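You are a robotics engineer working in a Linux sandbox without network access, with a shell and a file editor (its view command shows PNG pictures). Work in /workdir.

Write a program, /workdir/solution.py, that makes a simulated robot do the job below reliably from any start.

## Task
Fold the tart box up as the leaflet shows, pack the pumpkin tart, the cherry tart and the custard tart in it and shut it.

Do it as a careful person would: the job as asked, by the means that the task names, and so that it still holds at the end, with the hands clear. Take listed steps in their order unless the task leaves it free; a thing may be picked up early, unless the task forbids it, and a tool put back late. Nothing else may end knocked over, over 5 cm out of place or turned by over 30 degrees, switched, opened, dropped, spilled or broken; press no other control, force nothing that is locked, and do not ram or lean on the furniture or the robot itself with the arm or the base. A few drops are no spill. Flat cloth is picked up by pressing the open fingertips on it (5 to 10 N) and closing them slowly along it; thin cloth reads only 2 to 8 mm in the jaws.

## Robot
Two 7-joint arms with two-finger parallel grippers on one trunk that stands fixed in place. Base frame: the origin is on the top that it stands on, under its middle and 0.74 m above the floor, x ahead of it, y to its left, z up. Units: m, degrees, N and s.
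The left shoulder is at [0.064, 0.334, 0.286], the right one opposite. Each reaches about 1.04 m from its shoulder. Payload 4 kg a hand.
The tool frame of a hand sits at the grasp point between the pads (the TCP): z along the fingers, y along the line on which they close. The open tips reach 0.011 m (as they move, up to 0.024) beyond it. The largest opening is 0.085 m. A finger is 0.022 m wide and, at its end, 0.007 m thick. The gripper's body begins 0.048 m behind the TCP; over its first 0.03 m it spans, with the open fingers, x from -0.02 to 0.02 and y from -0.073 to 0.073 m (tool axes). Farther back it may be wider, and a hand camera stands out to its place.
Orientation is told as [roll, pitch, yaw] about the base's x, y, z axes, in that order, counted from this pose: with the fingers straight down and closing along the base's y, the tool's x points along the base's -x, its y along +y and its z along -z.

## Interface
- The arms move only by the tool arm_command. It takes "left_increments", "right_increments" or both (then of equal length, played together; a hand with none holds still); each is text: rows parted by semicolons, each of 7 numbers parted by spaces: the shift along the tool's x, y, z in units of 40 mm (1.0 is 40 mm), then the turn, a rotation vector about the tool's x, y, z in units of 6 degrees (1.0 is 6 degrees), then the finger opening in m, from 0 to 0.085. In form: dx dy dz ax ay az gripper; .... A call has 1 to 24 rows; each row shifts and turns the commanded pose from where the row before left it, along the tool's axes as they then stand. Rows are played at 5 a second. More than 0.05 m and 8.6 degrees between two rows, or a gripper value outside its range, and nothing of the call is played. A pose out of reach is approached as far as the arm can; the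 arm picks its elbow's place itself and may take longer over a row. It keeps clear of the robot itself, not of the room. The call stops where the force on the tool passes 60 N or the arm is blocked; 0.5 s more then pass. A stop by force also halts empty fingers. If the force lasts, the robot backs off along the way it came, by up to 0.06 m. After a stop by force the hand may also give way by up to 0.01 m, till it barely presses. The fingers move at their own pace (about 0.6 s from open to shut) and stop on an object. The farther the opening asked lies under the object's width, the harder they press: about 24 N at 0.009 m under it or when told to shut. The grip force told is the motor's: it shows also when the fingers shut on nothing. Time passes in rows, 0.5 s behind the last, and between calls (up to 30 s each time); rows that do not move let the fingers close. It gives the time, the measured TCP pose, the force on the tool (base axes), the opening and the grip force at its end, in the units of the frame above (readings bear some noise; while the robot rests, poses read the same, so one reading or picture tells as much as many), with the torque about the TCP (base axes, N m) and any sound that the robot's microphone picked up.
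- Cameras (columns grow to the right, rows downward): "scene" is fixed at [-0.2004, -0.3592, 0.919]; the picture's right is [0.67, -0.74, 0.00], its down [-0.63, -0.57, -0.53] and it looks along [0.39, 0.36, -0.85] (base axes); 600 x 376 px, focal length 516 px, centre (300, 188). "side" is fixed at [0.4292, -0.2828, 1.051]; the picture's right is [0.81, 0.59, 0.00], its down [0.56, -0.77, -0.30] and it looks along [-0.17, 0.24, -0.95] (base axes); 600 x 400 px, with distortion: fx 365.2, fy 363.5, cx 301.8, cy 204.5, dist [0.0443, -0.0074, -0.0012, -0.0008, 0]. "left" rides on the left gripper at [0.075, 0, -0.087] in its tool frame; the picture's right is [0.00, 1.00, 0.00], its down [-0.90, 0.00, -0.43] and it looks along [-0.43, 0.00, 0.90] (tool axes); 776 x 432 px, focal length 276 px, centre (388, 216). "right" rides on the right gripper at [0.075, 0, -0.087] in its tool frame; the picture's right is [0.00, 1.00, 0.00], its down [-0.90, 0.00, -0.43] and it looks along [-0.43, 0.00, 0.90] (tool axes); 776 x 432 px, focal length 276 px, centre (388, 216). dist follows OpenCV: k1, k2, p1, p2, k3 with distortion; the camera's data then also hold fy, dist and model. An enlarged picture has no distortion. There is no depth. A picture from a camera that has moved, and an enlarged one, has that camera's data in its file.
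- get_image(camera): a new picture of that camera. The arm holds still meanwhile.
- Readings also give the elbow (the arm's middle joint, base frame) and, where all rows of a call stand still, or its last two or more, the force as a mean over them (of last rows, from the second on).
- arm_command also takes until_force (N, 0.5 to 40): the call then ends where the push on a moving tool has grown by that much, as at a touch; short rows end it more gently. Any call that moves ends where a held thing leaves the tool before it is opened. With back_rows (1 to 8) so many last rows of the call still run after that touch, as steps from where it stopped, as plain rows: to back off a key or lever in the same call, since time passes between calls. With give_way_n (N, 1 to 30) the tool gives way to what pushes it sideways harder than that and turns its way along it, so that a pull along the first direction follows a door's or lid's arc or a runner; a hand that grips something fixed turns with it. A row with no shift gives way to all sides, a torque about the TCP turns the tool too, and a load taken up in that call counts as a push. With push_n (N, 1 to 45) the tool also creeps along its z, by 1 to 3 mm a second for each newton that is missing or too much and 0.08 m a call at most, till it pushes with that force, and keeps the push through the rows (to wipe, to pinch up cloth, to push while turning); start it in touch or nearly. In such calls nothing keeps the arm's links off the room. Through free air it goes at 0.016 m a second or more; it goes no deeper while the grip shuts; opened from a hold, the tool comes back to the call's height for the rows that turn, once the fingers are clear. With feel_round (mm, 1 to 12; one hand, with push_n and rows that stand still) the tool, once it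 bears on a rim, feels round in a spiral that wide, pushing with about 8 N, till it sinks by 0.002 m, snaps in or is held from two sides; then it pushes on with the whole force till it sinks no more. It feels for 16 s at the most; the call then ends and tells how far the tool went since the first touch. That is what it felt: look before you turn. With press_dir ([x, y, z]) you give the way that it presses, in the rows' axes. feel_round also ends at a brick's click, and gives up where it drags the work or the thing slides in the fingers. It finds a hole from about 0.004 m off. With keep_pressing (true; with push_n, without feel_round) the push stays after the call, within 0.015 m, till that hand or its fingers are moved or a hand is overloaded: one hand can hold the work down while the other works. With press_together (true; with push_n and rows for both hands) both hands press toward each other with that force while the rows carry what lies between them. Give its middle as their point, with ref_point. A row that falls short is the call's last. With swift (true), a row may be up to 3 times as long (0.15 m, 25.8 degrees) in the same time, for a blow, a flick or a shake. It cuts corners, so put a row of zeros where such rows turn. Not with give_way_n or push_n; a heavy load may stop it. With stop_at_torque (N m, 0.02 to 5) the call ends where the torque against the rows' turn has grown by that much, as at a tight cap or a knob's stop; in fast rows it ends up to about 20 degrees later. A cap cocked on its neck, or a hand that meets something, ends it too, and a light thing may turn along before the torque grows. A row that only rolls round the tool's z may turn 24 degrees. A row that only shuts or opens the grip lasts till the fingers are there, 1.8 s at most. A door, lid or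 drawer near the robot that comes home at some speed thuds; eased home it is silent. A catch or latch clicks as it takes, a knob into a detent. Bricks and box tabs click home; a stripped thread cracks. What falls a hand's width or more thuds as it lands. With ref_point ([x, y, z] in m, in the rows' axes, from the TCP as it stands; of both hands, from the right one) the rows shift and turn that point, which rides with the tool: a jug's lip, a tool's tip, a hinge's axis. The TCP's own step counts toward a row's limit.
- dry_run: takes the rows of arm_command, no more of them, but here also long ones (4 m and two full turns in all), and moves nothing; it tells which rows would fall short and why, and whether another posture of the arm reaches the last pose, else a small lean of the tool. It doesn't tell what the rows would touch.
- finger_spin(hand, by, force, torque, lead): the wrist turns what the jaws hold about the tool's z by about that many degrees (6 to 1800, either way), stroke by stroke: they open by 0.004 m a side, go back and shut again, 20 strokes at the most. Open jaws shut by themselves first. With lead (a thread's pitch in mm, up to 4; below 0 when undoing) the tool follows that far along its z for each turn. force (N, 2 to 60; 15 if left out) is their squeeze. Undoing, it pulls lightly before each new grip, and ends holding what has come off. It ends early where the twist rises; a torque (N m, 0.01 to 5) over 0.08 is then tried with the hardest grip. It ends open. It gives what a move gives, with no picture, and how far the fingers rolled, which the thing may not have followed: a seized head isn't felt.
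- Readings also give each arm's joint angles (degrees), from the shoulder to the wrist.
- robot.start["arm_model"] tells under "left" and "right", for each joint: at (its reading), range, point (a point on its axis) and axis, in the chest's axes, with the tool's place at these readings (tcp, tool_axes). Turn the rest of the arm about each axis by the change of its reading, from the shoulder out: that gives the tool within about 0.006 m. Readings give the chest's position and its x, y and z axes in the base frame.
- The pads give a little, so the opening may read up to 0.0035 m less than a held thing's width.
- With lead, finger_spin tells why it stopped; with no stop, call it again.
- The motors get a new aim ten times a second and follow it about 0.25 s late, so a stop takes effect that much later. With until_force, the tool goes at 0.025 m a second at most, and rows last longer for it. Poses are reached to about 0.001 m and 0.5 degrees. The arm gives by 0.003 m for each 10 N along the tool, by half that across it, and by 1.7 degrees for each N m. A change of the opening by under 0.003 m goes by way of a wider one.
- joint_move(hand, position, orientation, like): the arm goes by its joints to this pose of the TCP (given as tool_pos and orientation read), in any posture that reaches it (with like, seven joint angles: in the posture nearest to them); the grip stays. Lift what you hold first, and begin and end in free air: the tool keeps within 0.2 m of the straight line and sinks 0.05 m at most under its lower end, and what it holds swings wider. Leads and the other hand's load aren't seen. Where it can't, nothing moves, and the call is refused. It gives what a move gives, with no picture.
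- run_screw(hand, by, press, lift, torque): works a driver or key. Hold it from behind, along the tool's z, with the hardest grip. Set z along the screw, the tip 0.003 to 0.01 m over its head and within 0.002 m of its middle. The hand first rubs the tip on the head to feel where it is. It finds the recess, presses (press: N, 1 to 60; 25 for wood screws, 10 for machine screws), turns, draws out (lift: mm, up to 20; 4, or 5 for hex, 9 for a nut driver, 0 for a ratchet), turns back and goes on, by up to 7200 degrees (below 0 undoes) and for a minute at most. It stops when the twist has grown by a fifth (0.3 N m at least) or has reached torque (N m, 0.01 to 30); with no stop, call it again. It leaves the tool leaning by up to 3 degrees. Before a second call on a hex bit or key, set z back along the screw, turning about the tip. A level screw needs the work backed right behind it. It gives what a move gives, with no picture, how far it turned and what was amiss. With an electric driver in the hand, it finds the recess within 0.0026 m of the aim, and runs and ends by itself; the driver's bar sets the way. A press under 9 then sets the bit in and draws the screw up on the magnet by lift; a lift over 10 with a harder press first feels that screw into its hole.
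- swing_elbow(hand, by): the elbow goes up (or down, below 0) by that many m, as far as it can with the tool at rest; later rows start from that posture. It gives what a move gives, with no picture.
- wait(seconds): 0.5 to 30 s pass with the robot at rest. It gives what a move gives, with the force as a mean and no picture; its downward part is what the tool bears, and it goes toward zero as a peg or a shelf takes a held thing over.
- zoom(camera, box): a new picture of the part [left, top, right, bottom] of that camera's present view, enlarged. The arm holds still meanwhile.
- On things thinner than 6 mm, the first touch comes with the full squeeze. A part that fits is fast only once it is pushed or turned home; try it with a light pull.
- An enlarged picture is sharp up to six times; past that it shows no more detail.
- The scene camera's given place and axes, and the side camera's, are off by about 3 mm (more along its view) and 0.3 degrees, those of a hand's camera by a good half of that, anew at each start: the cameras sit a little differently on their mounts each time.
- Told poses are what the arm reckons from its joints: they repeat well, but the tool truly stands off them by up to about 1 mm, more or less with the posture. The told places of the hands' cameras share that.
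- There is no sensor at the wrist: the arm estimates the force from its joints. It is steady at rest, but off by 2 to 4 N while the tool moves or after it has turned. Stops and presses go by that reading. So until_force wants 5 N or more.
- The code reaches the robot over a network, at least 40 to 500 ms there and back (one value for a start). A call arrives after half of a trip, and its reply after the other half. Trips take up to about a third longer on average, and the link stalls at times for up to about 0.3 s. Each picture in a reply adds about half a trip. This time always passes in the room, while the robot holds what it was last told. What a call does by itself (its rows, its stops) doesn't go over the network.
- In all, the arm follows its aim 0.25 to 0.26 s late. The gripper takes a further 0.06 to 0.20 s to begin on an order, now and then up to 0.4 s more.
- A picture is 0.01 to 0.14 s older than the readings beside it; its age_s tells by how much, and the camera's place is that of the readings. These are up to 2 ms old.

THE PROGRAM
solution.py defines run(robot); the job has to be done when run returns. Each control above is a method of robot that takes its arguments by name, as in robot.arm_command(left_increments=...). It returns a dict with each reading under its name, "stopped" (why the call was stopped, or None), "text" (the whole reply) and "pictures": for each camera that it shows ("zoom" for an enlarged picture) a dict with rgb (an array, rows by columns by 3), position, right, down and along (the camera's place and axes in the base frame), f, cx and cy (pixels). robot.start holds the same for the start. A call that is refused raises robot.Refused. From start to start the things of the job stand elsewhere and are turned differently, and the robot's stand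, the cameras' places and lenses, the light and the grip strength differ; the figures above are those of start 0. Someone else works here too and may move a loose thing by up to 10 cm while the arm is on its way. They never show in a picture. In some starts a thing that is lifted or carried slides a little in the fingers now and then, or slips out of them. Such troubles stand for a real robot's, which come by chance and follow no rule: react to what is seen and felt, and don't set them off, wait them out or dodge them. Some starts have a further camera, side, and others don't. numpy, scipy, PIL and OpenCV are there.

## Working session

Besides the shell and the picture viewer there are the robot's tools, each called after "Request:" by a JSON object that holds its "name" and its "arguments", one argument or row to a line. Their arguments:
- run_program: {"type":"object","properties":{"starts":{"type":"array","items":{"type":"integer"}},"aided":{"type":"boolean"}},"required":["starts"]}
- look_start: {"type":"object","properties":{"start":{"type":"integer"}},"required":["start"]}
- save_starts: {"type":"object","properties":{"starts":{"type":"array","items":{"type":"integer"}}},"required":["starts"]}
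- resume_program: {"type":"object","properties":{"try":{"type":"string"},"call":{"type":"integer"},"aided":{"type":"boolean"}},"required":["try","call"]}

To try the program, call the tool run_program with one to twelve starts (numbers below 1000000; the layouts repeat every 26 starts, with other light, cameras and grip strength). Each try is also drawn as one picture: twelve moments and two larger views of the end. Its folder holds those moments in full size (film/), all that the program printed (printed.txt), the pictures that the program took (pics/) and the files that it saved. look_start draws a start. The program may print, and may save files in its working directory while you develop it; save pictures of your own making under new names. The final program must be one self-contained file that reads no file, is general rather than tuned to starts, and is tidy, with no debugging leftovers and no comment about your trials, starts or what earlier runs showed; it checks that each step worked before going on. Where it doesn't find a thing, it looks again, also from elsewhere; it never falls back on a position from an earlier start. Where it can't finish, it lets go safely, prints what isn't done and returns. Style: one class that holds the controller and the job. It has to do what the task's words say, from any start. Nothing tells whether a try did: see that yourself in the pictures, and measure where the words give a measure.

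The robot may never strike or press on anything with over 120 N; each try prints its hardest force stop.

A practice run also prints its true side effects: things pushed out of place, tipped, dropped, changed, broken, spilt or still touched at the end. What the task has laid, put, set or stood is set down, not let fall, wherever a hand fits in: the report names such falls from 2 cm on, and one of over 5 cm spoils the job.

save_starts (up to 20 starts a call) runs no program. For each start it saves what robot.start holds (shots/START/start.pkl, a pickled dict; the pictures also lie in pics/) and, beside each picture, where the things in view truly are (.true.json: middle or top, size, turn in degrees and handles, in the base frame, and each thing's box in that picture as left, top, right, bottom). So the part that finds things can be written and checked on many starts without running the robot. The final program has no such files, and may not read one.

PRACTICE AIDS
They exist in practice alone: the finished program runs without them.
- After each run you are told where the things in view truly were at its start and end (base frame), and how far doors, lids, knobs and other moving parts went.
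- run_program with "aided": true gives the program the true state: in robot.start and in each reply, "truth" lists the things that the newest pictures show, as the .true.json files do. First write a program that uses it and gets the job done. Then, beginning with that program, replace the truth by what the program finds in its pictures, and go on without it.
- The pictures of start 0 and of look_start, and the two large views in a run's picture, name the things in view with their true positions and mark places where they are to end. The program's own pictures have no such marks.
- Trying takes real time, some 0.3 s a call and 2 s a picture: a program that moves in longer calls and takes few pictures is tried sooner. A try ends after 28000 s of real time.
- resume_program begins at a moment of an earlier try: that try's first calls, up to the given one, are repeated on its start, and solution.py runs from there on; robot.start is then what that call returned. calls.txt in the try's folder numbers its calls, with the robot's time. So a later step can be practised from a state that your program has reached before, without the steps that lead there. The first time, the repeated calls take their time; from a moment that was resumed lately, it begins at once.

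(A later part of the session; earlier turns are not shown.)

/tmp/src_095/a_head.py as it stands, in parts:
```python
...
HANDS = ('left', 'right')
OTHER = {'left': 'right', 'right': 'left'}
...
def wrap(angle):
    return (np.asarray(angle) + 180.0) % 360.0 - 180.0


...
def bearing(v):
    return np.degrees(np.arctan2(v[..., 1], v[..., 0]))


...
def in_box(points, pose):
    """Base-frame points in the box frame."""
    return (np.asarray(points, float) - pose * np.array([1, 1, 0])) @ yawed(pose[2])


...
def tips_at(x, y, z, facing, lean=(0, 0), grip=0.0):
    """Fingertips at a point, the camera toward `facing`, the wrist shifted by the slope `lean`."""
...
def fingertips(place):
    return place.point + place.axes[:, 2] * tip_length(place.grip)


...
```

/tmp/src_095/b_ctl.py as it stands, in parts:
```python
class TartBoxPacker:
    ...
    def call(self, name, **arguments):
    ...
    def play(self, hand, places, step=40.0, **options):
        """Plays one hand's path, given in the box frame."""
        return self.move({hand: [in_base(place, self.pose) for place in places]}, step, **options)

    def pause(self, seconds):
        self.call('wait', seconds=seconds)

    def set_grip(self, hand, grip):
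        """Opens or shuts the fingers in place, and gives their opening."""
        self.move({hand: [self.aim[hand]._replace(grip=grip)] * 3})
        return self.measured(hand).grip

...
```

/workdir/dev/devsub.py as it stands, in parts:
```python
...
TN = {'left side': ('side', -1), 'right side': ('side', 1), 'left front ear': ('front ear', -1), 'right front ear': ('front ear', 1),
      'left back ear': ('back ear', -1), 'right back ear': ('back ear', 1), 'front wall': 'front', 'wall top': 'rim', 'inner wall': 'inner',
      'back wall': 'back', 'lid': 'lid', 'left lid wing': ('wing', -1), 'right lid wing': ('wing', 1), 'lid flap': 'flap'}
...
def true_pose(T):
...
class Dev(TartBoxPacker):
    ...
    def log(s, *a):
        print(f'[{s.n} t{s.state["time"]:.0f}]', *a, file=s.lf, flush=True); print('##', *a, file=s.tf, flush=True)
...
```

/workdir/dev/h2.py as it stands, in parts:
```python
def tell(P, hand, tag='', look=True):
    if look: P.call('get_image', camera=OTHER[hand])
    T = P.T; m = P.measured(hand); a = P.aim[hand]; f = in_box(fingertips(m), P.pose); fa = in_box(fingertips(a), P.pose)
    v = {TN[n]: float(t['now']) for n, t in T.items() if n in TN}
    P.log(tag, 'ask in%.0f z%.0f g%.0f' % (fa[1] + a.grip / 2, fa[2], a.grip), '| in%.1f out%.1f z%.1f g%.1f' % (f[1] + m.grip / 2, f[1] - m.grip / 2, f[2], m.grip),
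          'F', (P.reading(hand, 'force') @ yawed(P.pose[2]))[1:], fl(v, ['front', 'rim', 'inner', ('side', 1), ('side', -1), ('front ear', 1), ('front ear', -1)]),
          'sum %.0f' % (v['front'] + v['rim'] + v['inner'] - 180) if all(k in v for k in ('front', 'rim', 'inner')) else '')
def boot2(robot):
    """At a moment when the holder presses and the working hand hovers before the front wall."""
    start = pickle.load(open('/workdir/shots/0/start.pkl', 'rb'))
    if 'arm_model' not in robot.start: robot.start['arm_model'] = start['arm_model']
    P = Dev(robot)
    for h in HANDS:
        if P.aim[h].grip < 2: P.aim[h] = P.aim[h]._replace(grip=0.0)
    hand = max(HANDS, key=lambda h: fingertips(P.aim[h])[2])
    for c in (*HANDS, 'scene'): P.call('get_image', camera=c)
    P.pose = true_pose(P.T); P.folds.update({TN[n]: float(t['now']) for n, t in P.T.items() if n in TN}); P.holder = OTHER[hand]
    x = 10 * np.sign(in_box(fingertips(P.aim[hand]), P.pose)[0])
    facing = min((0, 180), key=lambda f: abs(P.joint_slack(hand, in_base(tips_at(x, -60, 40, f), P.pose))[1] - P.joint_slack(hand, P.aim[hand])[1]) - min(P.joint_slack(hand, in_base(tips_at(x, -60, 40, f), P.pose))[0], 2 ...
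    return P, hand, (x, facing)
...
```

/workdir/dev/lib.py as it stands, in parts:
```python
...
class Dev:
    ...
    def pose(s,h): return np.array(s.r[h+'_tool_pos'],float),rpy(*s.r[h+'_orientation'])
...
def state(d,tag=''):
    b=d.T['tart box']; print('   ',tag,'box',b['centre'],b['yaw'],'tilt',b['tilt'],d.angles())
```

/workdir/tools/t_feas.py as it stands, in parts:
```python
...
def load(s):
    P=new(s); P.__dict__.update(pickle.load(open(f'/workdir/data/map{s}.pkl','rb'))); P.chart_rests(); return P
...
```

```bash
cd /workdir; cat src/a_head.py src/b_ctl.py
```

```text
"""Folds the tart box, packs the pumpkin, cherry and custard tarts in it and shuts it.

Lengths are in mm and angles in degrees; metres appear only in the robot's own calls.
The box frame lies under the middle of the box's floor: X points to a side wall, Y to
the lid, Z up. A box pose is (x, y, yaw) in the robot's base frame.
"""
import contextlib
import functools
import itertools
import re
from collections import namedtuple

import cv2
import numpy as np
from scipy import ndimage, sparse, spatial
from scipy.sparse import csgraph
from scipy.spatial.transform import Rotation

HANDS = ('left', 'right')
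OTHER = {'left': 'right', 'right': 'left'}
UP = np.array([0.0, 0.0, 1.0])

# ---------------------------------------------------------------- the robot
FINGERS_DOWN = np.diag([-1.0, 1.0, -1.0])
UPPER_ARM, FOREARM, WRIST = 421.0, 314.0, 309.0
LINK_GIRTHS = 125, 105, 105
TABLE_HEIGHT, FREE_HEIGHT = 740.0, 75.0
LEAST_SLACK, AMPLE_SLACK = -5.0, 25.0
MAST = ((0, 0, 0), (0, 0, 60), 44), ((35, 0, 80), (-60, 0, 150), 40), ((-25, 0, 120), (-110, 0, 800), 32)
MAST_AT_ELBOW = np.array([-72.0, 0.0, 500.0])

# ---------------------------------------------------------------- the things
CARD = 3.0
TART_RADIUS, TART_TOP = 26.5, 17.0
BOARD_HEIGHT, BOARD_OUTLINE = 10.0, [(-130, -65), (130, -65), (130, 65), (-130, 65)]
BOARD_POINTS = np.array(list(itertools.product(range(-125, 126, 10), range(-60, 61, 10), [BOARD_HEIGHT])))
# Each tart's filling: the range of its hue in Lab, and the least depth of its colour.
FILLINGS = {'pumpkin': (44, 64, 0.55), 'cherry': (15, 44, 0.4), 'custard': (74, 110, 0.42)}
TARTS = tuple(FILLINGS)
TART_GRIP = 48.0
# How far the hand is sent past a card's edge to grip it by friction; the arm gives about 2 N for each mm.
EDGE_PRESS = 10.5
# Where the tarts go in the box frame, and the way that the hand faces there.
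TART_SLOTS = (42, 21, 0), (-42, 21, 0), (0, -26, -90)
SIDE_NAMES = {1: 'right', -1: 'left'}


def mirrored(name, parent, corners):
    """A panel on the +X side and its twin on the -X side."""
    return {(name, s): (parent if isinstance(parent, str) else (parent[0], s), [(s * x, y) for x, y in corners])
            for s in (1, -1)}


# Each panel: its parent and its outline in the flat blank, beginning with its crease.
PANELS = {
    'floor': (None, [(-84, -76.5), (84, -76.5), (84, 76.5), (-84, 76.5)]),
    **mirrored('side', 'floor', [(84, 73.4), (84, -73.4), (125.2, -73.4), (125.2, 73.4)]),
    **mirrored('front ear', ('side',), [(123.3, -73.4), (87.2, -73.4), (87.2, -126.5), (113.3, -126.5),
                                        (123.3, -106.5)]),
    **mirrored('back ear', ('side',), [(123.3, 73.4), (87.2, 73.4), (87.2, 121.5), (113.3, 121.5), (123.3, 101.5)]),
    'front': ('floor', [(-85.5, -76.5), (85.5, -76.5), (85.5, -117.8), (-85.5, -117.8)]),
    'rim': ('front', [(-81.5, -117.8), (81.5, -117.8), (81.5, -124.5), (-81.5, -124.5)]),
    'inner': ('rim', [(-81.5, -124.5), (81.5, -124.5), (78.5, -164), (-78.5, -164)]),
    'back': ('floor', [(-84, 76.5), (84, 76.5), (84, 117.4), (-84, 117.4)]),
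    'lid': ('back', [(-79.6, 117.4), (79.6, 117.4), (79.6, 260.3), (-79.6, 260.3)]),
    **mirrored('wing', 'lid', [(79.6, 255), (79.6, 124), (88, 125.7), (100, 138), (112.3, 159), (112.3, 241.5)]),
    'flap': ('lid', [(-74.8, 260.3), (74.8, 260.3), (62.7, 293.4), (-62.7, 293.4)]),
}
CREASES = [name for name in PANELS if name != 'floor']
SLOTS = [[(s * 28, -72), (s * 65, -72), (s * 65, -67.5), (s * 28, -67.5)] for s in (1, -1)]
TABS = (28, 65)
# The folds that the inner wall holds once its tabs are in their slots.
LOCKED_FOLDS = {'front': 89.0, 'rim': 82.5, 'inner': 96.5,
                **{(name, s): 89.0 for name in ('side', 'front ear') for s in (1, -1)}}

# The map of the table top: its corner in the base frame, its cell and its shape.
MAP_CORNER, MAP_CELL, MAP_SHAPE = np.array([-240.0, -780.0]), 3.0, (340, 520)
MAP_POINTS = np.dstack([*(MAP_CORNER[:, None, None] + MAP_CELL * np.indices(MAP_SHAPE)), np.zeros(MAP_SHAPE)])

# A hand's place: the TCP, the tool's axes as columns, and the finger opening.
Place = namedtuple('Place', 'point axes grip')
# A picture: colours, where the robot hides nothing, and the camera's data.
View = namedtuple('View', 'hand colour clear origin axes focal centre')
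# Edge samples as one view shows them: their index, base-frame point, pixel, outward image normal,
# pixels per mm, the width in pixels of the card's cut face beyond them, and how plainly that kind of edge shows.
Edges = namedtuple('Edges', 'index point pixel across scale band worth')
# The box as fitted to views: how much their edges speak for it, the share of its edges that they show, the
# uncertainty of its pose in mm, its pose and its folds.
Fit = namedtuple('Fit', 'score agreement doubt pose folds')
# One way to do a step: the working hand's key places in the box frame (the first is its hover), the choices of key
# places for the other hand, what the step's method needs to know, and the most slack that each hand has this way.
Way = namedtuple('Way', 'keys helps detail hands', defaults=(dict.fromkeys(HANDS, AMPLE_SLACK),))
# A step of the job: the folds that it should leave, the least that will do, its ways, the force that holds the card
# down, its method, the tart that it fetches, and the number of tabs that must have clicked home.
Step = namedtuple('Step', 'name folds least ways force method tart clicks', defaults=(None, 0))


class Trouble(Exception):
    """A step did not come off."""


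def unit(v):
    v = np.asarray(v, float)
    return v / np.maximum(np.linalg.norm(v, axis=-1, keepdims=True), 1e-9)


def wrap(angle):
    return (np.asarray(angle) + 180.0) % 360.0 - 180.0


def heading(angle):
    """The level unit vector at this angle."""
    a = np.radians(angle)
    return np.stack([np.cos(a), np.sin(a), np.zeros_like(a)], -1)


def bearing(v):
    return np.degrees(np.arctan2(v[..., 1], v[..., 0]))


def turn(axis, angle):
    return Rotation.from_rotvec(np.multiply.outer(np.radians(angle), axis)).as_matrix()


def dot(a, b):
    return np.einsum('...i,...i', a, b)


def yawed(angle):
    ahead = heading(angle)
    return np.stack([ahead, heading(np.add(angle, 90)), np.broadcast_to(UP, ahead.shape)], -1)


def placed(points, pose):
    """Box-frame points in the base frame; with many poses, one set for each."""
    pose = np.asarray(pose, float)
    shift = pose * (1, 1, 0)
    return np.asarray(points, float) @ yawed(pose[..., 2]).swapaxes(-1, -2) + (
        shift[..., None, :] if pose.ndim > 1 else shift)


def in_base(place, pose):
    """A hand's box-frame place in the base frame; with many poses, one for each."""
    spin = yawed(pose[..., 2])
    return Place(spin @ place.point + pose * (1, 1, 0), spin @ place.axes, place.grip)


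def stacked(places):
    return Place(np.array([one.point for one in places]), np.array([one.axes for one in places]),
                 max(one.grip for one in places))


def in_box(points, pose):
    """Base-frame points in the box frame."""
    return (np.asarray(points, float) - pose * np.array([1, 1, 0])) @ yawed(pose[2])


def along_outline(corners, step):
    """Points along a convex outline, and the outward normal at each."""
    corners = np.array([(x, y, 0.0) for x, y in corners])
    points, normals = [], []
    for a, b in zip(corners, np.roll(corners, -1, 0)):
        count = max(1, int(round(np.linalg.norm(b - a) / step)))
        normal = unit(np.cross(b - a, UP))
        normal *= np.sign(normal @ (a - corners.mean(0)))
        points += [a + (b - a) * (i + 0.5) / count for i in range(count)]
        normals += [normal] * count
    return np.array(points), np.array(normals)


@functools.lru_cache(None)
def half_planes(corners):
    middles, normals = along_outline(corners, 1e6)
    return normals[:, :2].T, (middles * normals).sum(1)


def outside_by(corners, points):
    """How far points lie outside a convex outline (below 0: inside)."""
    normals, offsets = half_planes(tuple(corners))
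    return (points[..., :2] @ normals - offsets).max(-1)


def segment_gap(a, b, c, d):
    """The least distance between the segments ab and cd."""
    u, v, w = b - a, d - c, a - c
    uu, uv, vv, uw, vw = dot(u, u), dot(u, v), dot(v, v), dot(u, w), dot(v, w)
    s = np.clip((uv * vw - vv * uw) / np.maximum(uu * vv - uv * uv, 1e-6), 0, 1)
    t = np.clip((uv * s + vw) / np.maximum(vv, 1e-6), 0, 1)
    s = np.clip((uv * t - uw) / np.maximum(uu, 1e-6), 0, 1)
    return np.linalg.norm(w + s[..., None] * u - t[..., None] * v, axis=-1)


def tip_length(grip):
    """How far the fingertips reach beyond the TCP at this opening."""
    return np.sqrt(57.05 ** 2 - (grip / 2 - 5) ** 2) - 32


def tips_at(x, y, z, facing, lean=(0, 0), grip=0.0):
    """Fingertips at a point, the camera toward `facing`, the wrist shifted by the slope `lean`."""
    down = unit([-lean[0], -lean[1], -1])
    ahead = heading(facing)
    ahead = unit(ahead - down * (ahead @ down))
    axes = np.column_stack([ahead, np.cross(down, ahead), down])
    return Place(np.array([x, y, z], float) - down * tip_length(grip), axes, grip)


def fingertips(place):
    return place.point + place.axes[:, 2] * tip_length(place.grip)


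def raised(place, by):
    return place._replace(point=place.point + UP * by)


def panel_frames(folds):
    """For each panel the turn and shift that take it from the flat blank to its place."""
    frames = {'floor': (np.eye(3), np.zeros(3))}
    for name in CREASES:
        pivot, axis = CREASE_LINES[name]
        spin, shift = frames[PANELS[name][0]]
        fold = turn(axis, folds[name])
        frames[name] = (spin @ fold, shift + spin @ (pivot - fold @ pivot))
    return frames


def crease_line(name):
    middles, normals = along_outline(PANELS[name][1], 1e6)
    return middles[0] + UP * CARD / 2, np.cross(-normals[0], UP)


CREASE_LINES = {name: crease_line(name) for name in CREASES}


def edge_samples():
    """Points on the panels' edges: panel, point, outward normal, and the crease there (-1: a cut edge)."""
    names, rows = list(PANELS), []
    for index, (name, (parent, corners)) in enumerate(PANELS.items()):
        for point, normal in zip(*along_outline(corners, 5.0)):
            beyond = [other for other in names if outside_by(PANELS[other][1], point + 0.7 * normal) < 0]
            if name == 'inner' and normal[1] < -0.9 and TABS[0] - 3 < abs(point[0]) < TABS[1] + 3:
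                continue
            if not beyond:
                rows.append((index, point, normal, -1))
            elif beyond[0] == parent or PANELS[beyond[0]][0] == name:
                rows.append((index, point, normal, CREASES.index(name if beyond[0] == parent else beyond[0])))
    for corners in SLOTS:
        rows += [(0, point, -normal, -1) for point, normal in zip(*along_outline(corners, 5.0))]
    return [np.array(column) for column in zip(*rows)]


EDGE_PANEL, EDGE_POINT, EDGE_NORMAL, EDGE_CREASE = edge_samples()


def lineage(name):
    return [] if name == 'floor' else [name] + lineage(PANELS[name][0])


# CARRIES[panel, crease]: the panel moves when this crease folds.
CARRIES = np.array([[crease in lineage(name) for crease in CREASES] for name in PANELS])


def card_points(folds, step=20.0, filled=False):
    """Points on the card in the box frame: along the panels' edges, or all over them."""
    frames, points = panel_frames(folds), []
    for name, (_, corners) in PANELS.items():
        flat = np.vstack([along_outline(corners, step)[0], [(x, y, 0) for x, y in corners]])
        if filled:
            low, high = flat.min(0), flat.max(0)
            grid = np.array(list(itertools.product(np.arange(low[0], high[0], step), np.arange(low[1], high[1], step),
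                                                   [0.0])))
            flat = np.vstack([flat, grid[outside_by(corners, grid) < -5]])
        points.append((flat + UP * CARD / 2) @ frames[name][0].T + frames[name][1])
    return np.vstack(points)


def card_above(folds, height):
    """The points of the card above a height, made ready for distance queries."""
    points = card_points(folds, 12, filled=True)
    return spatial.KDTree(np.vstack([points[points[:, 2] > height], 2000 * UP]))


def is_locked(folds):
    """Whether the front wall stands with the inner wall down behind it."""
    return min(folds['front'], folds['inner']) > 80


def lid_point(back, lid, along, inward=0.0):
    """(Y, Z) of a point `along` the lid from its crease and `inward` of its face."""
    a, b = np.radians([back, back + lid])
    return (76.5 + 40.9 * np.cos(a) + along * np.cos(b) - inward * np.sin(b),
            1.5 + 40.9 * np.sin(a) + along * np.sin(b) + inward * np.cos(b))


def hand_blocks(grip):
    """The gripper as blocks (low corner, high corner) in its tool frame; the last ones are its cameras."""
    half, tip = grip / 2, tip_length(grip)
    finger = [((-11.5, half, tip - 38), (11.5, half + 8, tip)),
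              ((-13, half, tip - 50), (13, half + 14, tip - 8)),
              ((-19, half * 0.75, tip - 56), (19, half + 22, tip - 38)),
              ((-20, 0, -90), (20, 58 + half / 3, -53)),
              ((-19, half * 0.55, -60), (19, 36 + half * 0.9, tip - 52))]
    twin = [((x0, -y1, z0), (x1, -y0, z1)) for (x0, y0, z0), (x1, y1, z1) in finger]
    return np.array(finger + twin + [((-58, -44, -170), (38, 44, -84)), ((30, -18, -120), (100, 18, -84)),
                                     ((28, -49, -164), (80, 49, -120))], float)


def hand_balls(place):
    """The gripper and the wrist as balls: their middles for each of the places, and their radii."""
    half, tip = place.grip / 2, tip_length(place.grip)
    pairs = [(0, half + 2, tip - 12, 13), (0, half + 4, tip - 34, 19), (0, half * 0.6 + 20, -42, 24),
             (0, half / 3 + 40, -66, 26), (54, 26, -150, 29)]
    balls = np.array([(x, s * y, z, radius) for x, y, z, radius in pairs for s in (1, -1)] + [
        (-36, 0, -100, 25), (50, 0, -101, 22), (79, 0, -101, 23), (0, 0, -100, 43),
        *[(0, 0, z, 46) for z in np.linspace(-150, -WRIST, 4)]])
    return place.point[..., None, :] + balls[:, :3] @ place.axes.swapaxes(-1, -2), balls[:, 3]


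def hands_apart(one, two):
    """The gap between two hands."""
    (a, a_radius), (b, b_radius) = hand_balls(one), hand_balls(two)
    gaps = np.linalg.norm(a[..., :, None, :] - b[..., None, :, :], axis=-1) - a_radius[:, None] - b_radius
    return gaps.min((-1, -2))


def best_of(fits):
    return max(fits, key=lambda fit: fit.score)


def signed_distance(free, cell):
    """For each cell the distance to the nearest cell that is not free; below 0 within those."""
    return (np.where(free, ndimage.distance_transform_edt(free) - 0.5,
                     0.5 - ndimage.distance_transform_edt(~free)) * cell).astype(np.float32)


def on_map(values, points, coarseness=1):
    """The values that a map of the table top, or of the room above it, has at these points."""
    cells = ((points - (*MAP_CORNER, 0)) / (coarseness * MAP_CELL) + 0.5).astype(int)[..., :values.ndim]
    return values.take(np.ravel_multi_index(np.moveaxis(cells, -1, 0), values.shape, mode='clip'))


def near_points(points, radius):
    """The cells of the map within a radius of any of the points."""
    mask = np.zeros(MAP_SHAPE, np.uint8)
    for point in points:
        row, column = np.round((point[:2] - MAP_CORNER) / MAP_CELL).astype(int).tolist()
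        cv2.circle(mask, (column, row), round(radius / MAP_CELL), 1, -1)
    return mask > 0


class TartBoxPacker:
    """The controller and the job."""

    def __init__(self, robot):
        self.robot = robot
        self.state = dict(robot.start)
        chest = np.array(self.state['chest position'])
        self.shoulder = {hand: (chest + np.array(robot.start['arm_model'][hand]['point'][0]) * (1, 1, 0)) * 1000
                         for hand in HANDS}
        self.aim = {hand: self.measured(hand) for hand in HANDS}
        self.loaded, self.holder, self.balked = False, None, None
        self.mount_error = np.zeros(12)
        self.mount_information = np.diag(np.tile([2.0, 2.0, 4.0, 0.2, 0.2, 0.2], 2) ** -2.0)
        self.card_tint = {hand: np.array([0.01, 0.17]) for hand in HANDS}
        self.pose = self.board = self.free = self.table = self.room = None
        self.folds = dict.fromkeys(CREASES, 0.0)
        self.tarts, self.plan, self.rests, self.elbow_room = {}, {}, {}, {}
        self.lean_room = dict.fromkeys(HANDS, np.inf)
        self.packed, self.tried, self.clicks = [], [], 0

    # ================================================================ moving

    def call(self, name, **arguments):
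        reply = getattr(self.robot, name)(**arguments)
        before = self.holder and fingertips(self.measured(self.holder))
        self.state.update(reply)
        self.clicks += reply['text'].count('click')
        if self.holder:
            # The card creeps along with the finger that holds it down.
            self.pose = self.pose + (fingertips(self.measured(self.holder)) - before) * (1, 1, 0)
        return reply

    def reading(self, hand, name):
        return np.array(self.state[f'{hand}_{name}'], float)

    def measured(self, hand):
        axes = Rotation.from_euler('xyz', self.reading(hand, 'orientation'), degrees=True).as_matrix() @ FINGERS_DOWN
        return Place(self.reading(hand, 'tool_pos') * 1000, axes,
                     float(np.clip(self.reading(hand, 'grip_width') * 1000, 0, 85)))

    def resync(self, *hands):
        """Takes the measured pose for the commanded one, as it is in free air and after a stop."""
        for hand in hands:
            self.aim[hand] = self.measured(hand)._replace(grip=self.aim[hand].grip)

    def cut_into_rows(self, paths, step):
        """The places after each row, for paths of equal length that are played together."""
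        rows, last = {hand: [] for hand in paths}, dict(self.aim)
        for goals in zip(*paths.values()):
            goals = dict(zip(paths, goals))
            shift = {hand: goals[hand].point - last[hand].point for hand in paths}
            spin = {hand: Rotation.from_matrix(last[hand].axes.T @ goals[hand].axes).as_rotvec() for hand in paths}
            count = 1 + int(max(max(np.linalg.norm(shift[hand]) / step, np.degrees(np.linalg.norm(spin[hand])) / 8.5)
                                for hand in paths))
            for hand, share in itertools.product(paths, np.arange(1, count + 1) / count):
                rows[hand].append(Place(last[hand].point + share * shift[hand],
                                        last[hand].axes @ Rotation.from_rotvec(share * spin[hand]).as_matrix(),
                                        goals[hand].grip))
            last = goals
        return rows

    def increments(self, hand, places):
        text = []
        for before, after in zip([self.aim[hand]] + places, places):
            numbers = [*(after.point - before.point) @ before.axes / 40,
                       *Rotation.from_matrix(before.axes.T @ after.axes).as_rotvec(degrees=True) / 6, after.grip / 1000]
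            text.append(' '.join(f'{number:.5f}' for number in numbers))
        return ';'.join(text)

    def move(self, paths, step=40.0, **options):
        """Plays a base-frame path for each given hand; tells whether a touch ended it."""
        rows, restarts = self.cut_into_rows(paths, step), 0
        if self.holder in paths:
            self.holder = None
        while any(rows.values()):
            count = min(self.rows_at_a_time(hand, rows[hand][:24]) for hand in rows)
            reply = self.call('arm_command', **options,
                              **{f'{hand}_increments': self.increments(hand, rows[hand][:count]) for hand in rows})
            stop, short = reply['stopped'] or '', re.search(r'(?:(left|right) hand )?out of reach', reply['text'])
            last_row = re.search(r'stopped in row (\d+)', reply['text'])
            played = int(last_row.group(1)) if last_row else count
            self.aim.update({hand: rows[hand][:played][-1] for hand in rows})
            if stop or short or 'push_n' in options:
                self.resync(*rows)
            if 'as much as was asked' in stop:
                return True
            stalled = 'blocked' in stop and 'outside' not in stop and all(
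                np.linalg.norm(self.reading(hand, 'force')) < 8 for hand in rows)
            if (stalled or 'left the tool' in stop and not self.loaded) and restarts < 8:
                rows = self.cut_into_rows({hand: rows[hand][played - 1:] for hand in rows}, step)
                restarts += 1
            elif stop or short:
                self.balked = short and short.group(1)
                raise Trouble(stop or 'a place was out of reach')
            else:
                rows = {hand: rows[hand][count:] for hand in rows}
                for hand in () if self.holder or options else rows:
                    self.straighten(hand)
        return False

    def rows_at_a_time(self, hand, places):
        """How many of these rows can be played before the arm's posture has to be looked after."""
        path = stacked([self.aim[hand]] + places)
        turns = np.array([self.joint_slack(hand, path)[1], 1.3 * bearing(path.point - self.shoulder[hand])])
        turned = np.maximum.accumulate(np.abs(wrap(turns[:, 1:] - turns[:, :1])).max(0))
        return max(1, (turned < (180 if self.holder else 70)).sum())

    def straighten(self, hand):
        """Swings a sagging elbow up again, and unwinds the first and third joints where they have come into line."""
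        if np.linalg.norm(self.reading(hand, 'elbow') * 1000 - self.arm_line(hand, self.aim[hand])[1]) > 60:
            self.call('swing_elbow', hand=hand, by=0.3)
        _, lean, wound = np.abs(self.reading(hand, 'joint angles')[:3])
        if wound > 35 and lean < 14 or wound > 90 and fingertips(self.aim[hand])[2] > 180:
            with contextlib.suppress(self.robot.Refused):
                self.jump(hand, self.aim[hand])

    def play(self, hand, places, step=40.0, **options):
        """Plays one hand's path, given in the box frame."""
        return self.move({hand: [in_base(place, self.pose) for place in places]}, step, **options)

    def pause(self, seconds):
        self.call('wait', seconds=seconds)

    def set_grip(self, hand, grip):
        """Opens or shuts the fingers in place, and gives their opening."""
        self.move({hand: [self.aim[hand]._replace(grip=grip)] * 3})
        return self.measured(hand).grip

    def feel_down(self, hand, depth, force):
        """Lowers a hand till it touches; gives the height of its fingertips, or None without a touch."""
        if self.move({hand: [raised(self.aim[hand], -depth)]}, until_force=force):
            return fingertips(self.measured(hand))[2]
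        return None

    def hold_down(self, hand, place, force):
        """Presses the shut fingers on the card at a box-frame place, and leaves them pressing."""
        self.play(hand, [raised(place, 8)], 20)
        height = self.feel_down(hand, 18, 9)
        if height is None or abs(height - CARD) > 4:
            raise Trouble('the holding finger did not land on the card')
        self.move({hand: [self.aim[hand]] * 3}, push_n=force, keep_pressing=True)
        self.holder = hand

    def lift_hands(self, *hands, height=FREE_HEIGHT):
        """Lifts the fingertips straight up into free air, and on toward a height as far as there is room."""
        def lifted(place, level):
            return raised(place, max(level - fingertips(place)[2], 0))

        def slack(hand, place):
            return min(self.hand_slack(hand, place), self.robot_apart(hand, place, goals[OTHER[hand]]))

        goals = {hand: lifted(self.aim[hand], FREE_HEIGHT * (hand in hands)) for hand in HANDS}
        least = {hand: min(slack(hand, goals[hand]) - 5, 0) for hand in hands}
        for level, hand in itertools.product(np.arange(height, FREE_HEIGHT, -10)[::-1], hands):
            if slack(hand, lifted(goals[hand], level)) > least[hand]:
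                goals[hand] = lifted(goals[hand], level)
        self.move({hand: [goals[hand]] for hand in hands if goals[hand].point[2] > self.aim[hand].point[2] + 1}, 35)
        self.resync(*hands)

    def jump(self, hand, place):
        """Goes to a base-frame place by the joints, into the posture with the elbow up."""
        side = 1 if hand == 'left' else -1
        swing = bearing(place.point - self.shoulder[hand])
        like = [-side * swing, 0, 0, 95, 0, 80, -side * wrap(bearing(place.axes[:, 0]) - swing)]
        reply = self.call('joint_move', hand=hand, position=(place.point / 1000).tolist(), like=list(map(float, like)),
                          orientation=Rotation.from_matrix(place.axes @ FINGERS_DOWN).as_euler('xyz', True).tolist())
        self.resync(hand)
        if reply['stopped']:
            raise Trouble(reply['stopped'])
```

```bash
cd /workdir; for s in 206 201 207 186; do echo "== $s"; awk '{printf "%s:%s:%s ", $1, $2, substr($4,1,3)} END {print ""}' <(sed -n '175,260p' runs/095_start$s/calls.txt); done; cat tools/build.sh; ls dev; cat dev/*dev*.py 2>/dev/null | head -120
```

```text
== 206
175:360.4:arm 176:362.0:arm 177:363.8:arm 178:366.9:arm 179:368.8:swi 180:370.4:arm 181:372.5:arm 182:372.7:get 183:373.2:get 184:377.4:arm 185:378.7:swi 186:381.1:arm 187:381.3:get 188:381.8:get 189:383.6:arm 190:385.2:arm 191:386.6:arm 192:386.8:get 193:387.2:get 194:391.0:arm 195:394.8:wai 196:397.9:arm 197:400.1:arm 198:400.3:get 199:400.8:get 200:404.3:arm 201:405.7:swi 202:406.9:arm 203:408.5:swi 204:408.8:get 205:409.2:get 206:411.0:arm 207:412.5:arm 208:413.9:arm 209:414.1:get 210:414.6:get 211:416.3:arm 212:417.8:arm 213:420.4:arm 214:421.9:arm 215:424.1:arm 216:426.9:arm 217:431.0:arm 218:433.5:arm 219:434.9:arm 220:436.7:arm 221:439.1:arm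 222:440.4:arm 223:441.8:arm 224:443.6:arm 225:443.8:get 226:444.3:get 227:453.3:arm 228:453.5:get 229:453.9:get 230:460.7:get 231:461.1:get 232:467.9:get 233:468.3:get 234:475.3:get 235:475.7:get 236:482.8:get 237:483.2:get 238:490.1:get 239:490.5:get 
== 201
175:397.4:arm 176:397.9:get 177:398.7:get 178:400.7:arm 179:402.5:arm 180:404.1:arm 181:404.5:get 182:405.2:get 183:409.3:arm 184:413.3:wai 185:416.4:arm 186:418.6:arm 187:419.0:get 188:419.8:get 189:424.9:arm 190:427.6:arm 191:429.9:arm 192:431.4:swi 193:433.7:arm 194:436.1:swi 195:439.7:arm 196:440.1:get 197:440.8:get 198:443.1:arm 199:444.9:arm 200:446.4:arm 201:446.9:get 202:447.6:get 203:449.7:arm 204:451.5:arm 205:454.2:arm 206:456.0:arm 207:458.4:arm 208:461.3:arm 209:465.7:arm 210:468.3:arm 211:469.7:arm 212:471.7:arm 213:473.9:arm 214:475.4:arm 215:476.9:arm 216:478.9:arm 217:480.7:swi 218:481.1:get 219:481.9:get 220:496.4:arm 221:498.0:swi 222:501.1:arm 223:502.9:swi 224:503.4:get 225:504.3:get 226:506.1:arm 227:507.9:arm 228:509.9:arm 229:512.8:arm 230:514.9:arm 231:517.1:arm 232:517.6:get 233:518.3:get 234:523.0:arm 235:526.5:arm 236:530.5:arm 237:530.9:get 238:531.6:get 239:534.2:arm 240:537.8:arm 241:540.0:arm 242:542.2:arm 243:543.6:arm 244:544.8:arm 245:546.4:arm 246:548.8:arm 247:551.2:arm 248:552.4:arm 249:554.4:arm 250:556.1:swi 251:559.0:arm 252:560.8:swi 253:562.6:arm 254:564.2:arm 255:565.6:swi 256:567.6:arm 257:569.6:arm 258:571.8:arm 259:573.5:arm 260:575.6:arm 
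== 207
175:429.5:arm 176:431.1:swi 177:431.6:get 178:432.4:get 179:434.4:arm 180:436.2:arm 181:437.8:arm 182:438.3:get 183:438.9:get 184:443.8:arm 185:447.7:wai 186:450.8:arm 187:453.2:arm 188:453.8:get 189:454.5:get 190:459.2:arm 191:462.0:arm 192:464.2:arm 193:466.6:swi 194:467.1:get 195:467.7:get 196:469.8:arm 197:471.6:arm 198:473.1:arm 199:473.6:get 200:474.2:get 201:476.2:arm 202:477.8:arm 203:480.5:arm 204:482.3:arm 205:484.6:arm 206:487.7:arm 207:492.0:arm 208:494.6:arm 209:495.9:arm 210:497.3:arm 211:498.4:arm 212:500.4:arm 213:502.8:arm 214:504.4:arm 215:506.0:arm 216:507.9:arm 217:508.3:get 218:508.9:get 219:525.9:arm 220:527.5:swi 221:528.9:arm 222:529.3:get 223:529.9:get 224:531.7:arm 225:533.4:arm 226:535.2:arm 227:539.3:arm 228:541.0:arm 229:543.2:arm 230:543.6:get 231:544.3:get 232:550.7:arm 233:553.6:arm 234:554.1:get 235:554.7:get 236:557.2:arm 237:560.7:arm 238:562.8:arm 239:564.9:arm 240:566.7:arm 241:568.2:arm 242:570.2:arm 243:572.7:arm 244:573.9:arm 245:575.2:arm 246:577.0:swi 247:578.6:arm 248:580.0:swi 249:583.0:arm 250:584.7:swi 251:586.6:arm 252:588.1:arm 253:589.6:swi 254:591.5:arm 255:593.4:arm 256:595.5:arm 257:597.2:arm 258:600.0:arm 259:601.4:swi 260:618.0:joi 
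== 186
175:349.5:arm 176:352.9:arm 177:352.9:get 178:353.1:get 179:355.1:arm 180:356.5:arm 181:358.1:arm 182:359.9:arm 183:361.4:arm 184:363.4:arm 185:363.5:get 186:363.7:get 187:367.2:arm 188:368.8:arm 189:368.9:get 190:369.1:get 191:370.6:arm 192:371.8:arm 193:373.0:arm 194:373.1:get 195:373.3:get 196:375.0:arm 197:376.3:arm 198:378.8:arm 199:380.2:arm 200:382.2:arm 201:385.0:arm 202:388.9:arm 203:391.4:arm 204:392.5:arm 205:393.3:arm 206:395.4:arm 207:398.0:arm 208:399.3:arm 209:400.6:arm 210:402.1:arm 211:402.2:get 212:402.4:get 213:418.5:arm 214:420.1:arm 215:420.2:get 216:420.4:get 217:421.6:arm 218:422.9:arm 219:424.5:arm 220:427.9:arm 221:429.2:swi 222:430.8:arm 223:432.8:arm 224:432.9:get 225:433.1:get 226:437.0:arm 227:438.3:swi 228:440.2:arm 229:441.4:swi 230:441.5:get 231:441.7:get 232:443.7:arm 233:446.9:arm 234:448.6:arm 235:451.1:arm 236:452.3:arm 237:453.9:arm 238:455.5:swi 239:458.9:arm 240:460.4:swi 241:463.0:arm 242:464.4:arm 243:465.6:arm 244:467.2:arm 245:468.8:arm 246:470.6:arm 247:471.9:arm 248:473.5:arm 249:473.6:get 250:473.8:get 251:478.3:arm 252:480.6:arm 253:482.4:arm 254:483.6:swi 255:483.7:get 256:483.9:get 257:485.1:arm 258:486.5:arm 259:487.9:arm 260:490.5:arm 
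#!/bin/bash
# build.sh final | dev USE_TRUTH MAX_BAD [extra.py]
cd /workdir
if [ "$1" = final ]; then cat src/[a-z]_*.py > solution.py
else (cat src/[a-y]_*.py dev/devsub.py; echo "USE_TRUTH=${2:-0}; MAX_BAD=${3:-3}"; [ -n "$4" ] && cat $4) > solution.py; fi
python -c "import ast;ast.parse(open('solution.py').read())" && wc -l solution.py
devsub.py
e1.py
e10.py
e11.py
e12.py
e13.py
e14.py
e15.py
e16.py
e17.py
e18.py
e19.py
e2.py
e20.py
e21.py
e3.py
e4.py
e5.py
e6.py
e7.py
e8.py
e9.py
f1.py
front_a.py
front_b.py
g1.py
g2.py
g3.py
g4.py
g5.py
h1.py
h2.py
h3.py
h4.py
h5.py
h6.py
h7.py
lib.py
mk.sh
ops.py
res.py
s1.py


import pickle, time, traceback, inspect, os
np.set_printoptions(precision=1, suppress=True, linewidth=250)
TN = {'left side': ('side', -1), 'right side': ('side', 1), 'left front ear': ('front ear', -1), 'right front ear': ('front ear', 1),
      'left back ear': ('back ear', -1), 'right back ear': ('back ear', 1), 'front wall': 'front', 'wall top': 'rim', 'inner wall': 'inner',
      'back wall': 'back', 'lid': 'lid', 'left lid wing': ('wing', -1), 'right lid wing': ('wing', 1), 'lid flap': 'flap'}
SH = {n: (n if isinstance(n, str) else ''.join(w[0] for w in n[0].split()) + '+-'[n[1] < 0]) for n in CREASES}
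def fl(f, names=None): return ' '.join(f'{SH[n]}={f[n]:.0f}' for n in (CREASES if names is None else names) if n in f and (names is not None or abs(f[n]) > 2.5))
def true_pose(T):
    b = T['tart box']; A = []; Bq = []
    for n, l in (('left side', (-84, 0)), ('right side', (84, 0)), ('front wall', (0, -76.5)), ('back wall', (0, 76.5))):
        if n in T: A.append(l); Bq.append(np.array(T[n]['pivot'][:2]) * 1000)
    A = np.array(A + [(0, 0)], float); Bq = np.array(Bq + [np.array(b['centre'][:2]) * 1000]); a = np.radians(b['yaw']); A0 = A - A.mean(0); B0 = Bq - Bq.mean(0)
    r = A0 @ np.array([[np.cos(a), np.sin(a)], [-np.sin(a), np.cos(a)]]); a += (r[:, 0] * B0[:, 1] - r[:, 1] * B0[:, 0]).sum() / ((A0 ** 2).sum() + 3400)
    c = Bq.mean(0) - A.mean(0) @ np.array([[np.cos(a), np.sin(a)], [-np.sin(a), np.cos(a)]])
    return np.array([*c, np.degrees(a)])


class Dev(TartBoxPacker):
    def __init__(s, robot):
        s.n = 0; s.T = {}; s.recs = []; s.metas = {}; s.lf = open('log.txt', 'w'); s.tf = open('trace.txt', 'w'); s.t0 = time.time(); s.cur = ''
        super().__init__(robot)
    def log(s, *a):
        print(f'[{s.n} t{s.state["time"]:.0f}]', *a, file=s.lf, flush=True); print('##', *a, file=s.tf, flush=True)
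    def call(s, name, **a):
        try: r = super().call(name, **a)
        except s.robot.Refused as e:
            s.n += 1; s.log('REFUSED', name, str(e)[:300]); raise
        s.n += 1
        s.elb = min(s.elb, s.reading('right', 'elbow')[1])
        if name != 'get_image': s.T = {}
        for t in r.get('truth') or []:
            if name == 'get_image': s.T[t['name'].replace('tart box ', '')] = t
        who = [f.function for f in inspect.stack(0)[1:7] if f.function not in ('move', 'play', 'call', 'attempt', 'run')][:2]
        out = []
        for h in HANDS:
            if f'{h}_increments' in a or a.get('hand') == h or name == 'wait':
                m = s.measured(h); p = fingertips(m); F = s.reading(h, 'force')
                if s.pose is not None: p = in_box(p, s.pose); F = F @ yawed(s.pose[2])
                el = s.reading(h, 'elbow') * 1000 - s.arm_line(h, m)[1]
                out.append(f'{h[0]} {p} F{F} g{m.grip:.1f} el{np.linalg.norm(el):.0f} q{s.reading(h, "joint angles")[2]:.0f}')
        note = ' | '.join(l for l in r['text'].split('\n') if re.search('stopped|reach|heard|short|fell|slid', l))[:260]
        if name not in ('get_image', 'zoom'): print(s.n, f't{r["time"]:.0f}', '<'.join(who), *out, note, file=s.tf, flush=True)
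        if re.search('heard', note): s.log('heard', note[note.index('heard'):][:60])
        return r
    def snap(s, hand):
        pic = s.call('get_image', camera=hand)['pictures'][hand]; v = s.to_view(hand, pic)
        s.metas[id(v.colour)] = dict(n=s.n, hand=hand, pic={k: x for k, x in pic.items() if k != 'rgb'},
                                     r={k: x for k, x in s.state.items() if k.startswith(('left_', 'right_', 'time'))}, T=dict(s.T))
        return v
    def dump(s):
        pickle.dump(s.recs, open('recs.pkl', 'wb'))
        pickle.dump({k: getattr(s, k) for k in KEEP}, open(f'state.pkl', 'wb'))
    def truth(s):
        pose = true_pose(s.T) if 'tart box' in s.T else None
        return pose, {TN[n]: float(t['now']) for n, t in s.T.items() if n in TN}
    def see_box(s, views, worked, trust=3):
        rec = dict(step=s.cur, views=[s.metas[id(v.colour)] for v in views], pose=s.pose.copy(), folds=dict(s.folds), worked=worked, trust=trust,
                   err=s.mount_error.copy(), info=s.mount_information.copy(), tint=dict(s.card_tint), tarts=dict(s.tarts))
        tp, tf = s.truth(); rec.update(tp=tp, tf=tf, T=dict(s.T)); s.recs.append(rec)
        fit, sure = super().see_box(views, worked, trust); pose, folds = fit.pose, fit.folds; s.dbg = f'a{fit.agreement:.2f} d{fit.doubt:.1f}'
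        if tp is not None:
            d = pose - tp; d[2] = wrap(d[2]); tp[2] = pose[2] - d[2]; mv = tp - rec['pose']
            s.log(f'  look mv{mv} err{d}', fl({n: folds[n] - tf[n] for n in tf if abs(folds[n] - tf[n]) > 3}), s.dbg, '' if sure else 'UNSURE', '| true ' + fl(tf, worked) if worked else '',
                  f'tilt {s.T["tart box"]["tilt"]}' if s.T['tart box'].get('tilt') else '')
            if USE_TRUTH: return fit._replace(pose=tp, folds={**folds, **tf}, agreement=1), True
        else: s.log(f'  look mv{pose - rec["pose"]}', s.dbg, '' if sure else 'UNSURE', '| seen ' + fl(folds, worked) if worked else '')
        return fit, sure
    def jump(s, hand, place):
        q = s.reading(hand, 'joint angles'); super().jump(hand, place)
        if s.n > 3: print('## UNWIND', hand, q[:3].round(), s.reading(hand, 'joint angles')[:3].round(), file=s.tf)
    def take_stock(s):
        super().take_stock(); s.log('stock', s.pose, 'board', s.board, {k: v[:2] for k, v in s.tarts.items()})
        pickle.dump({k: getattr(s, k) for k in KEEP}, open('map.pkl', 'wb'))
    def plan_moves(s, steps):
        t = time.time(); total, plan = super().plan_moves(steps)
        s.log(f'plan {len(steps)} cost {total:.1f} moves {sum(len(m) for _, m in plan.values())} {time.time() - t:.0f}s'); return total, plan
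    def shift_box(s, hand, hold, route):
        s.log('shift', hand, fingertips(hold)[:2], 'to', route[-1]); return super().shift_box(hand, hold, route)
    def make_room(s, steps):
        hand, way, keys = r = super().make_room(steps)
        s.log('  way', hand, [w is way for w in steps[0].ways].index(True), [k is keys for k in way.helps].index(True) if keys else '',
              'slack %.0f' % s.best_ways(steps[0], s.folds, s.pose[None])[0][0]); return r
    def attempt(s, steps):
        s.cur = steps[0].name; s.log('STEP', s.cur); s.dump()
        try: ok = super().attempt(steps)
        except Trouble as e:
            s.log('TROUBLE', e, '<'.join(f'{f.name}' for f in traceback.extract_tb(e.__traceback__)[:1:-1][:4])); s.bad += 1
            if s.bad > MAX_BAD: raise SystemExit
            raise
        if not ok:
            s.log('FAILED', fl(s.folds)); s.bad += 1
            if s.bad > MAX_BAD: raise SystemExit
        return ok
    bad = 0; elb = 0; dbg = ''


KEEP = ('pose', 'board', 'tarts', 'free', 'table', 'room', 'folds', 'mount_error', 'mount_information', 'card_tint')


def run(robot):
    P = Dev(robot)
    try: P.run()
    except SystemExit: P.log('gave up')
    except Exception: P.log('CRASH', traceback.format_exc()[-900:])
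    P.log('END', fl(P.folds), 'real %.0f' % (time.time() - P.t0), 'elbow', P.elb, 'MB', __import__('resource').getrusage(0).ru_maxrss >> 10); P.dump()
```

```bash
cd /workdir; python - <<'E'
src=open('dev/h2.py').read()
head=src[:src.index('def boot2')]
open('dev/h8.py','w').write(head+'''
def run(robot):
    start = pickle.load(open('/workdir/shots/0/start.pkl', 'rb'))
    if 'arm_model' not in robot.start: robot.start['arm_model'] = start['arm_model']
    P = Dev(robot); P.log(robot.start['text'][:300])
    hand = max(HANDS, key=lambda h: P.aim[h].grip)
    P.log(hand, P.aim[hand].grip)
    P.aim[hand] = P.aim[hand]._replace(grip=25.0); P.aim[OTHER[hand]] = P.aim[OTHER[hand]]._replace(grip=0.0)
    for c in (*HANDS, 'scene'): P.call('get_image', camera=c)
    P.pose = true_pose(P.T); P.folds.update({TN[n]: float(t['now']) for n, t in P.T.items() if n in TN}); P.holder = OTHER[hand]
    tell(P, hand, 'start')
    f = in_box(fingertips(P.aim[hand]), P.pose); x = f[0]; facing = 0 if abs(wrap(bearing(P.aim[hand].axes[:, 0]) - P.pose[2])) < 90 else 180
    P.log('x', x, facing, 'yaw', wrap(bearing(P.aim[hand].axes[:, 0]) - P.pose[2]))
    P.play(hand, [tips_at(x, -69, 5, facing, grip=20)] + [tips_at(x, y, 5, facing, grip=15)._replace(grip=0) for y in (-72, -74, -74, -72)])
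    P.log(P.state['text'][:200]); tell(P, hand, 'pinch')
    P.pause(1); tell(P, hand, 'wait')
    P.set_grip(hand, 0); tell(P, hand, 'again')
''')
E
tools/build.sh dev 0 7 dev/h8.py; cat tools/last.sh
```

```text
1945 solution.py
#!/bin/bash
cd /workdir; for d in $(ls -d runs/* | tail -${1:-1}); do echo $d; cut -d']' -f2- $d/log.txt | cut -c1-170; echo "restarts $(grep -c 'left the tool' $d/trace.txt)"; done
```

Request:
{"name": "resume_program", "arguments": {
  "try": "095_start206",
  "call": 218,
  "aided": true
}}

```text
start 206: the program ran to its end; ended at 441 s after 10 calls; force stops 0; side effects: tart box is still touched; tart box front is still touched; tart box inner is still touched; picture: runs/096_start206/film.png
truly, at the start (base frame, m): tart box middle [0.153, 0.198, 0.002], turned -146.0 degrees; pumpkin tart middle [0.438, 0.472, 0.019], turned 156.0 degrees; tart box inside top [0.154, 0.196, 0.003], turned -146.0 degrees; cherry tart middle [0.403, 0.393, 0.019], turned 156.0 degrees; custard tart middle [0.368, 0.315, 0.019], turned 156.0 degrees; tart box leaflet middle [0.463, -0.077, 0.133], turned -129.0 degrees; tart box left lid wing middle [0.339, 0.091, 0.002], turned to 0.0 degrees (shut 90.0, open 0.0); tart box lid middle [0.258, 0.041, 0.002], turned to 0.0 degrees (shut 90.0, open 0.0); tart box lid flap middle [0.307, -0.032, 0.002], turned to 0.0 degrees (shut 90.0, open 0.0); tart box left back ear middle [0.293, 0.176, 0.002], turned to 0.0 degrees (shut 90.0, open 0.0); tart board middle [0.403, 0.393, 0.005], turned 156.0 degrees; tart box back wall middle [0.207, 0.117, 0.002], turned to -0.0 degrees (shut 90.0, open 0.0); tart box right lid wing middle [0.181, -0.015, 0.002], turned to 0.0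 degrees (shut 90.0, open 0.0); tart box left side middle [0.24, 0.256, 0.002], turned to 0.0 degrees (shut 90.0, open 0.0); tart box right back ear middle [0.12, 0.059, 0.002], turned to 0.0 degrees (shut 90.0, open 0.0); tart box left front ear middle [0.184, 0.338, 0.002], turned to -0.0 degrees (shut 90.0, open 0.0)
truly, at the end (base frame, m): tart box middle [0.223, 0.074, 0.001], turned 155.0 degrees; pumpkin tart middle [0.438, 0.472, 0.019], turned 156.0 degrees; tart box inside top [0.223, 0.073, 0.003], turned 155.0 degrees; cherry tart middle [0.403, 0.393, 0.019], turned 156.0 degrees; custard tart middle [0.368, 0.315, 0.019], turned 156.0 degrees; tart box wall top middle [0.255, 0.141, 0.042], turned to 98.1 degrees (shut 90.0, open 0.0); tart box inner wall middle [0.25, 0.13, 0.023], turned to 57.9 degrees (shut 90.0, open 0.0); tart box front wall middle [0.256, 0.144, 0.022], turned to 89.1 degrees (shut 90.0, open 0.0); tart box right back ear middle [0.138, 0.035, 0.022], turned to 93.6 degrees (shut 90.0, open 0.0); tart box left front ear middle [0.307, 0.116, 0.022], turned to 89.5 degrees (shut 90.0, open 0.0); tart box back wall middle [0.182, -0.014, 0.001], turned to 0.3 degrees (shut 90.0, open 0.0); tart box right front ear middle [0.202, 0.166, 0.022], turned to 89.5 degrees (shut 90.0, open 0.0); tart box right side middle [0.148, 0.11, 0.022], turned to 90.2 degrees (shut 90.0, open 0.0); tart box left back ear middle [0.247, -0.018, 0.022], turned to 90.7 degrees (shut 90.0, open 0.0); tart box left side middle [0.299, 0.038, 0.022], turned to 90.2 degrees (shut 90.0, open 0.0); tart box lid middle [0.142, -0.097, 0.002], turned to -0.3 degrees (shut 90.0, open 0.0)
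truly, parts that move: tart box left lid wing turns from 90 (shut) to 0 (open) degrees: 0 at the start, 0 to 0 on the way, 0 at the end; tart box lid turns from 90 (shut) to 0 (open) degrees: 0 at the start, -0.3 to 0.1 on the way, -0.3 at the end; tart box lid flap turns from 90 (shut) to 0 (open) degrees: 0 at the start, 0 to 0 on the way, -0 at the end; tart box left back ear turns from 90 (shut) to 0 (open) degrees: 0 at the start, -1.1 to 158.2 on the way, 90.7 at the end; tart box back wall turns from 90 (shut) to 0 (open) degrees: -0 at the start, -0.2 to 0.4 on the way, 0.3 at the end; tart box right lid wing turns from 90 (shut) to 0 (open) degrees: 0 at the start, 0 to 0.2 on the way, 0.2 at the end; tart box left side turns from 90 (shut) to 0 (open) degrees: 0 at the start, 0 to 134.8 on the way, 90.2 at the end; tart box right back ear turns from 90 (shut) to 0 (open) degrees: 0 at the start, -3.2 to 163.8 on the way, 93.6 at the end
```

```bash
cd /workdir; cat runs/096_start206/log.txt | cut -c1-330; ls runs/096_start206/pics
```

```text
[0 t434] time: 433.5
left_tool_pos: [0.2592, 0.1291, 0.0419]
left_orientation: [-0.4, 0.0, 154.7]
left_force: [0.0, 0.2, -2.2]
left_torque: [-0.17, -0.11, -0.12]
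left_grip_width: 0.0256
left_finger_force: 4.4
left_joint angles: [39.8, 29.1, -7.3, 136.0, 14.6, 15.7, -35.0]
left_elbow: [0.2201, 0.2039, 0.6541]
[0 t434] left 25.6
[4 t434] start ask in-53 z17 g25 | in-52.7 out-78.3 z17.4 g25.6 F [-0.2 -2.2] front=87 rim=93 inner=42 s+=89 s-=89 fe+=89 fe-=89 sum 42
[4 t434] x -9.075621009144426 180 yaw -179.90832102374785
[5 t437] time: 436.8
left_tool_pos: [0.2616, 0.1322, 0.0428]
left_orientation: [0.9, 0.3, 154.4]
left_force: [-6.1, -1.6, 34.6]
left_torque: [-0.62, 0.33, 0.02]
left_grip_width: 0.0194
left_finger_force: 20.8

[6 t437] pinch ask in-72 z5 g0 | in-58.8 out-78.2 z17.9 g19.4 F [ 4.1 34.6] front=90 rim=98 inner=57 s+=90 s-=90 fe+=90 fe-=90 sum 65
[8 t439] wait ask in-71 z5 g0 | in-58.9 out-78.0 z17.9 g19.1 F [ 0.9 36.9] front=89 rim=98 inner=58 s+=90 s-=90 fe+=90 fe-=90 sum 65
[10 t441] again ask in-71 z5 g0 | in-58.7 out-77.8 z17.9 g19.1 F [ 0.6 36.7] front=89 rim=98 inner=58 s+=90 s-=90 fe+=90 fe-=90 sum 65
253_left.json
253_left.png
254_right.json
254_right.png
255_scene.json
255_scene.png
256_right.json
256_right.png
258_right.json
258_right.png
260_right.json
260_right.png
262_right.json
262_right.png
```

```bash
cd /workdir; cat runs/096_start206/trace.txt | cut -c1-250 | grep -v '^##' | grep -v '^left_\|^$'; python - <<'E'
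from PIL import Image
import glob
d='runs/096_start206/pics/'
fs=['253_left','254_right','258_right','255_scene']
M=Image.new('RGB',(1552,864))
for i,f in enumerate(fs): M.paste(Image.open(d+f+'.png').convert('RGB'),(i%2*776,i//2*432))
M.save('/tmp/m.png')
E
```

```text
5 t437 <module><_run_code l [-10.2 -68.5  17.9] F[ 4.8  4.1 34.6] g19.4 el31 q-9 
7 t439 pause<<module> l [-10.2 -68.5  17.9] F[ 4.1  0.9 36.9] g19.1 el31 q-9 r [23.6 50.5  2. ] F[-4.8 11.  42.7] g0.0 el39 q-10 
9 t441 set_grip<<module> l [-10.5 -68.3  17.9] F[ 4.1  0.6 36.7] g19.1 el30 q-9 
```

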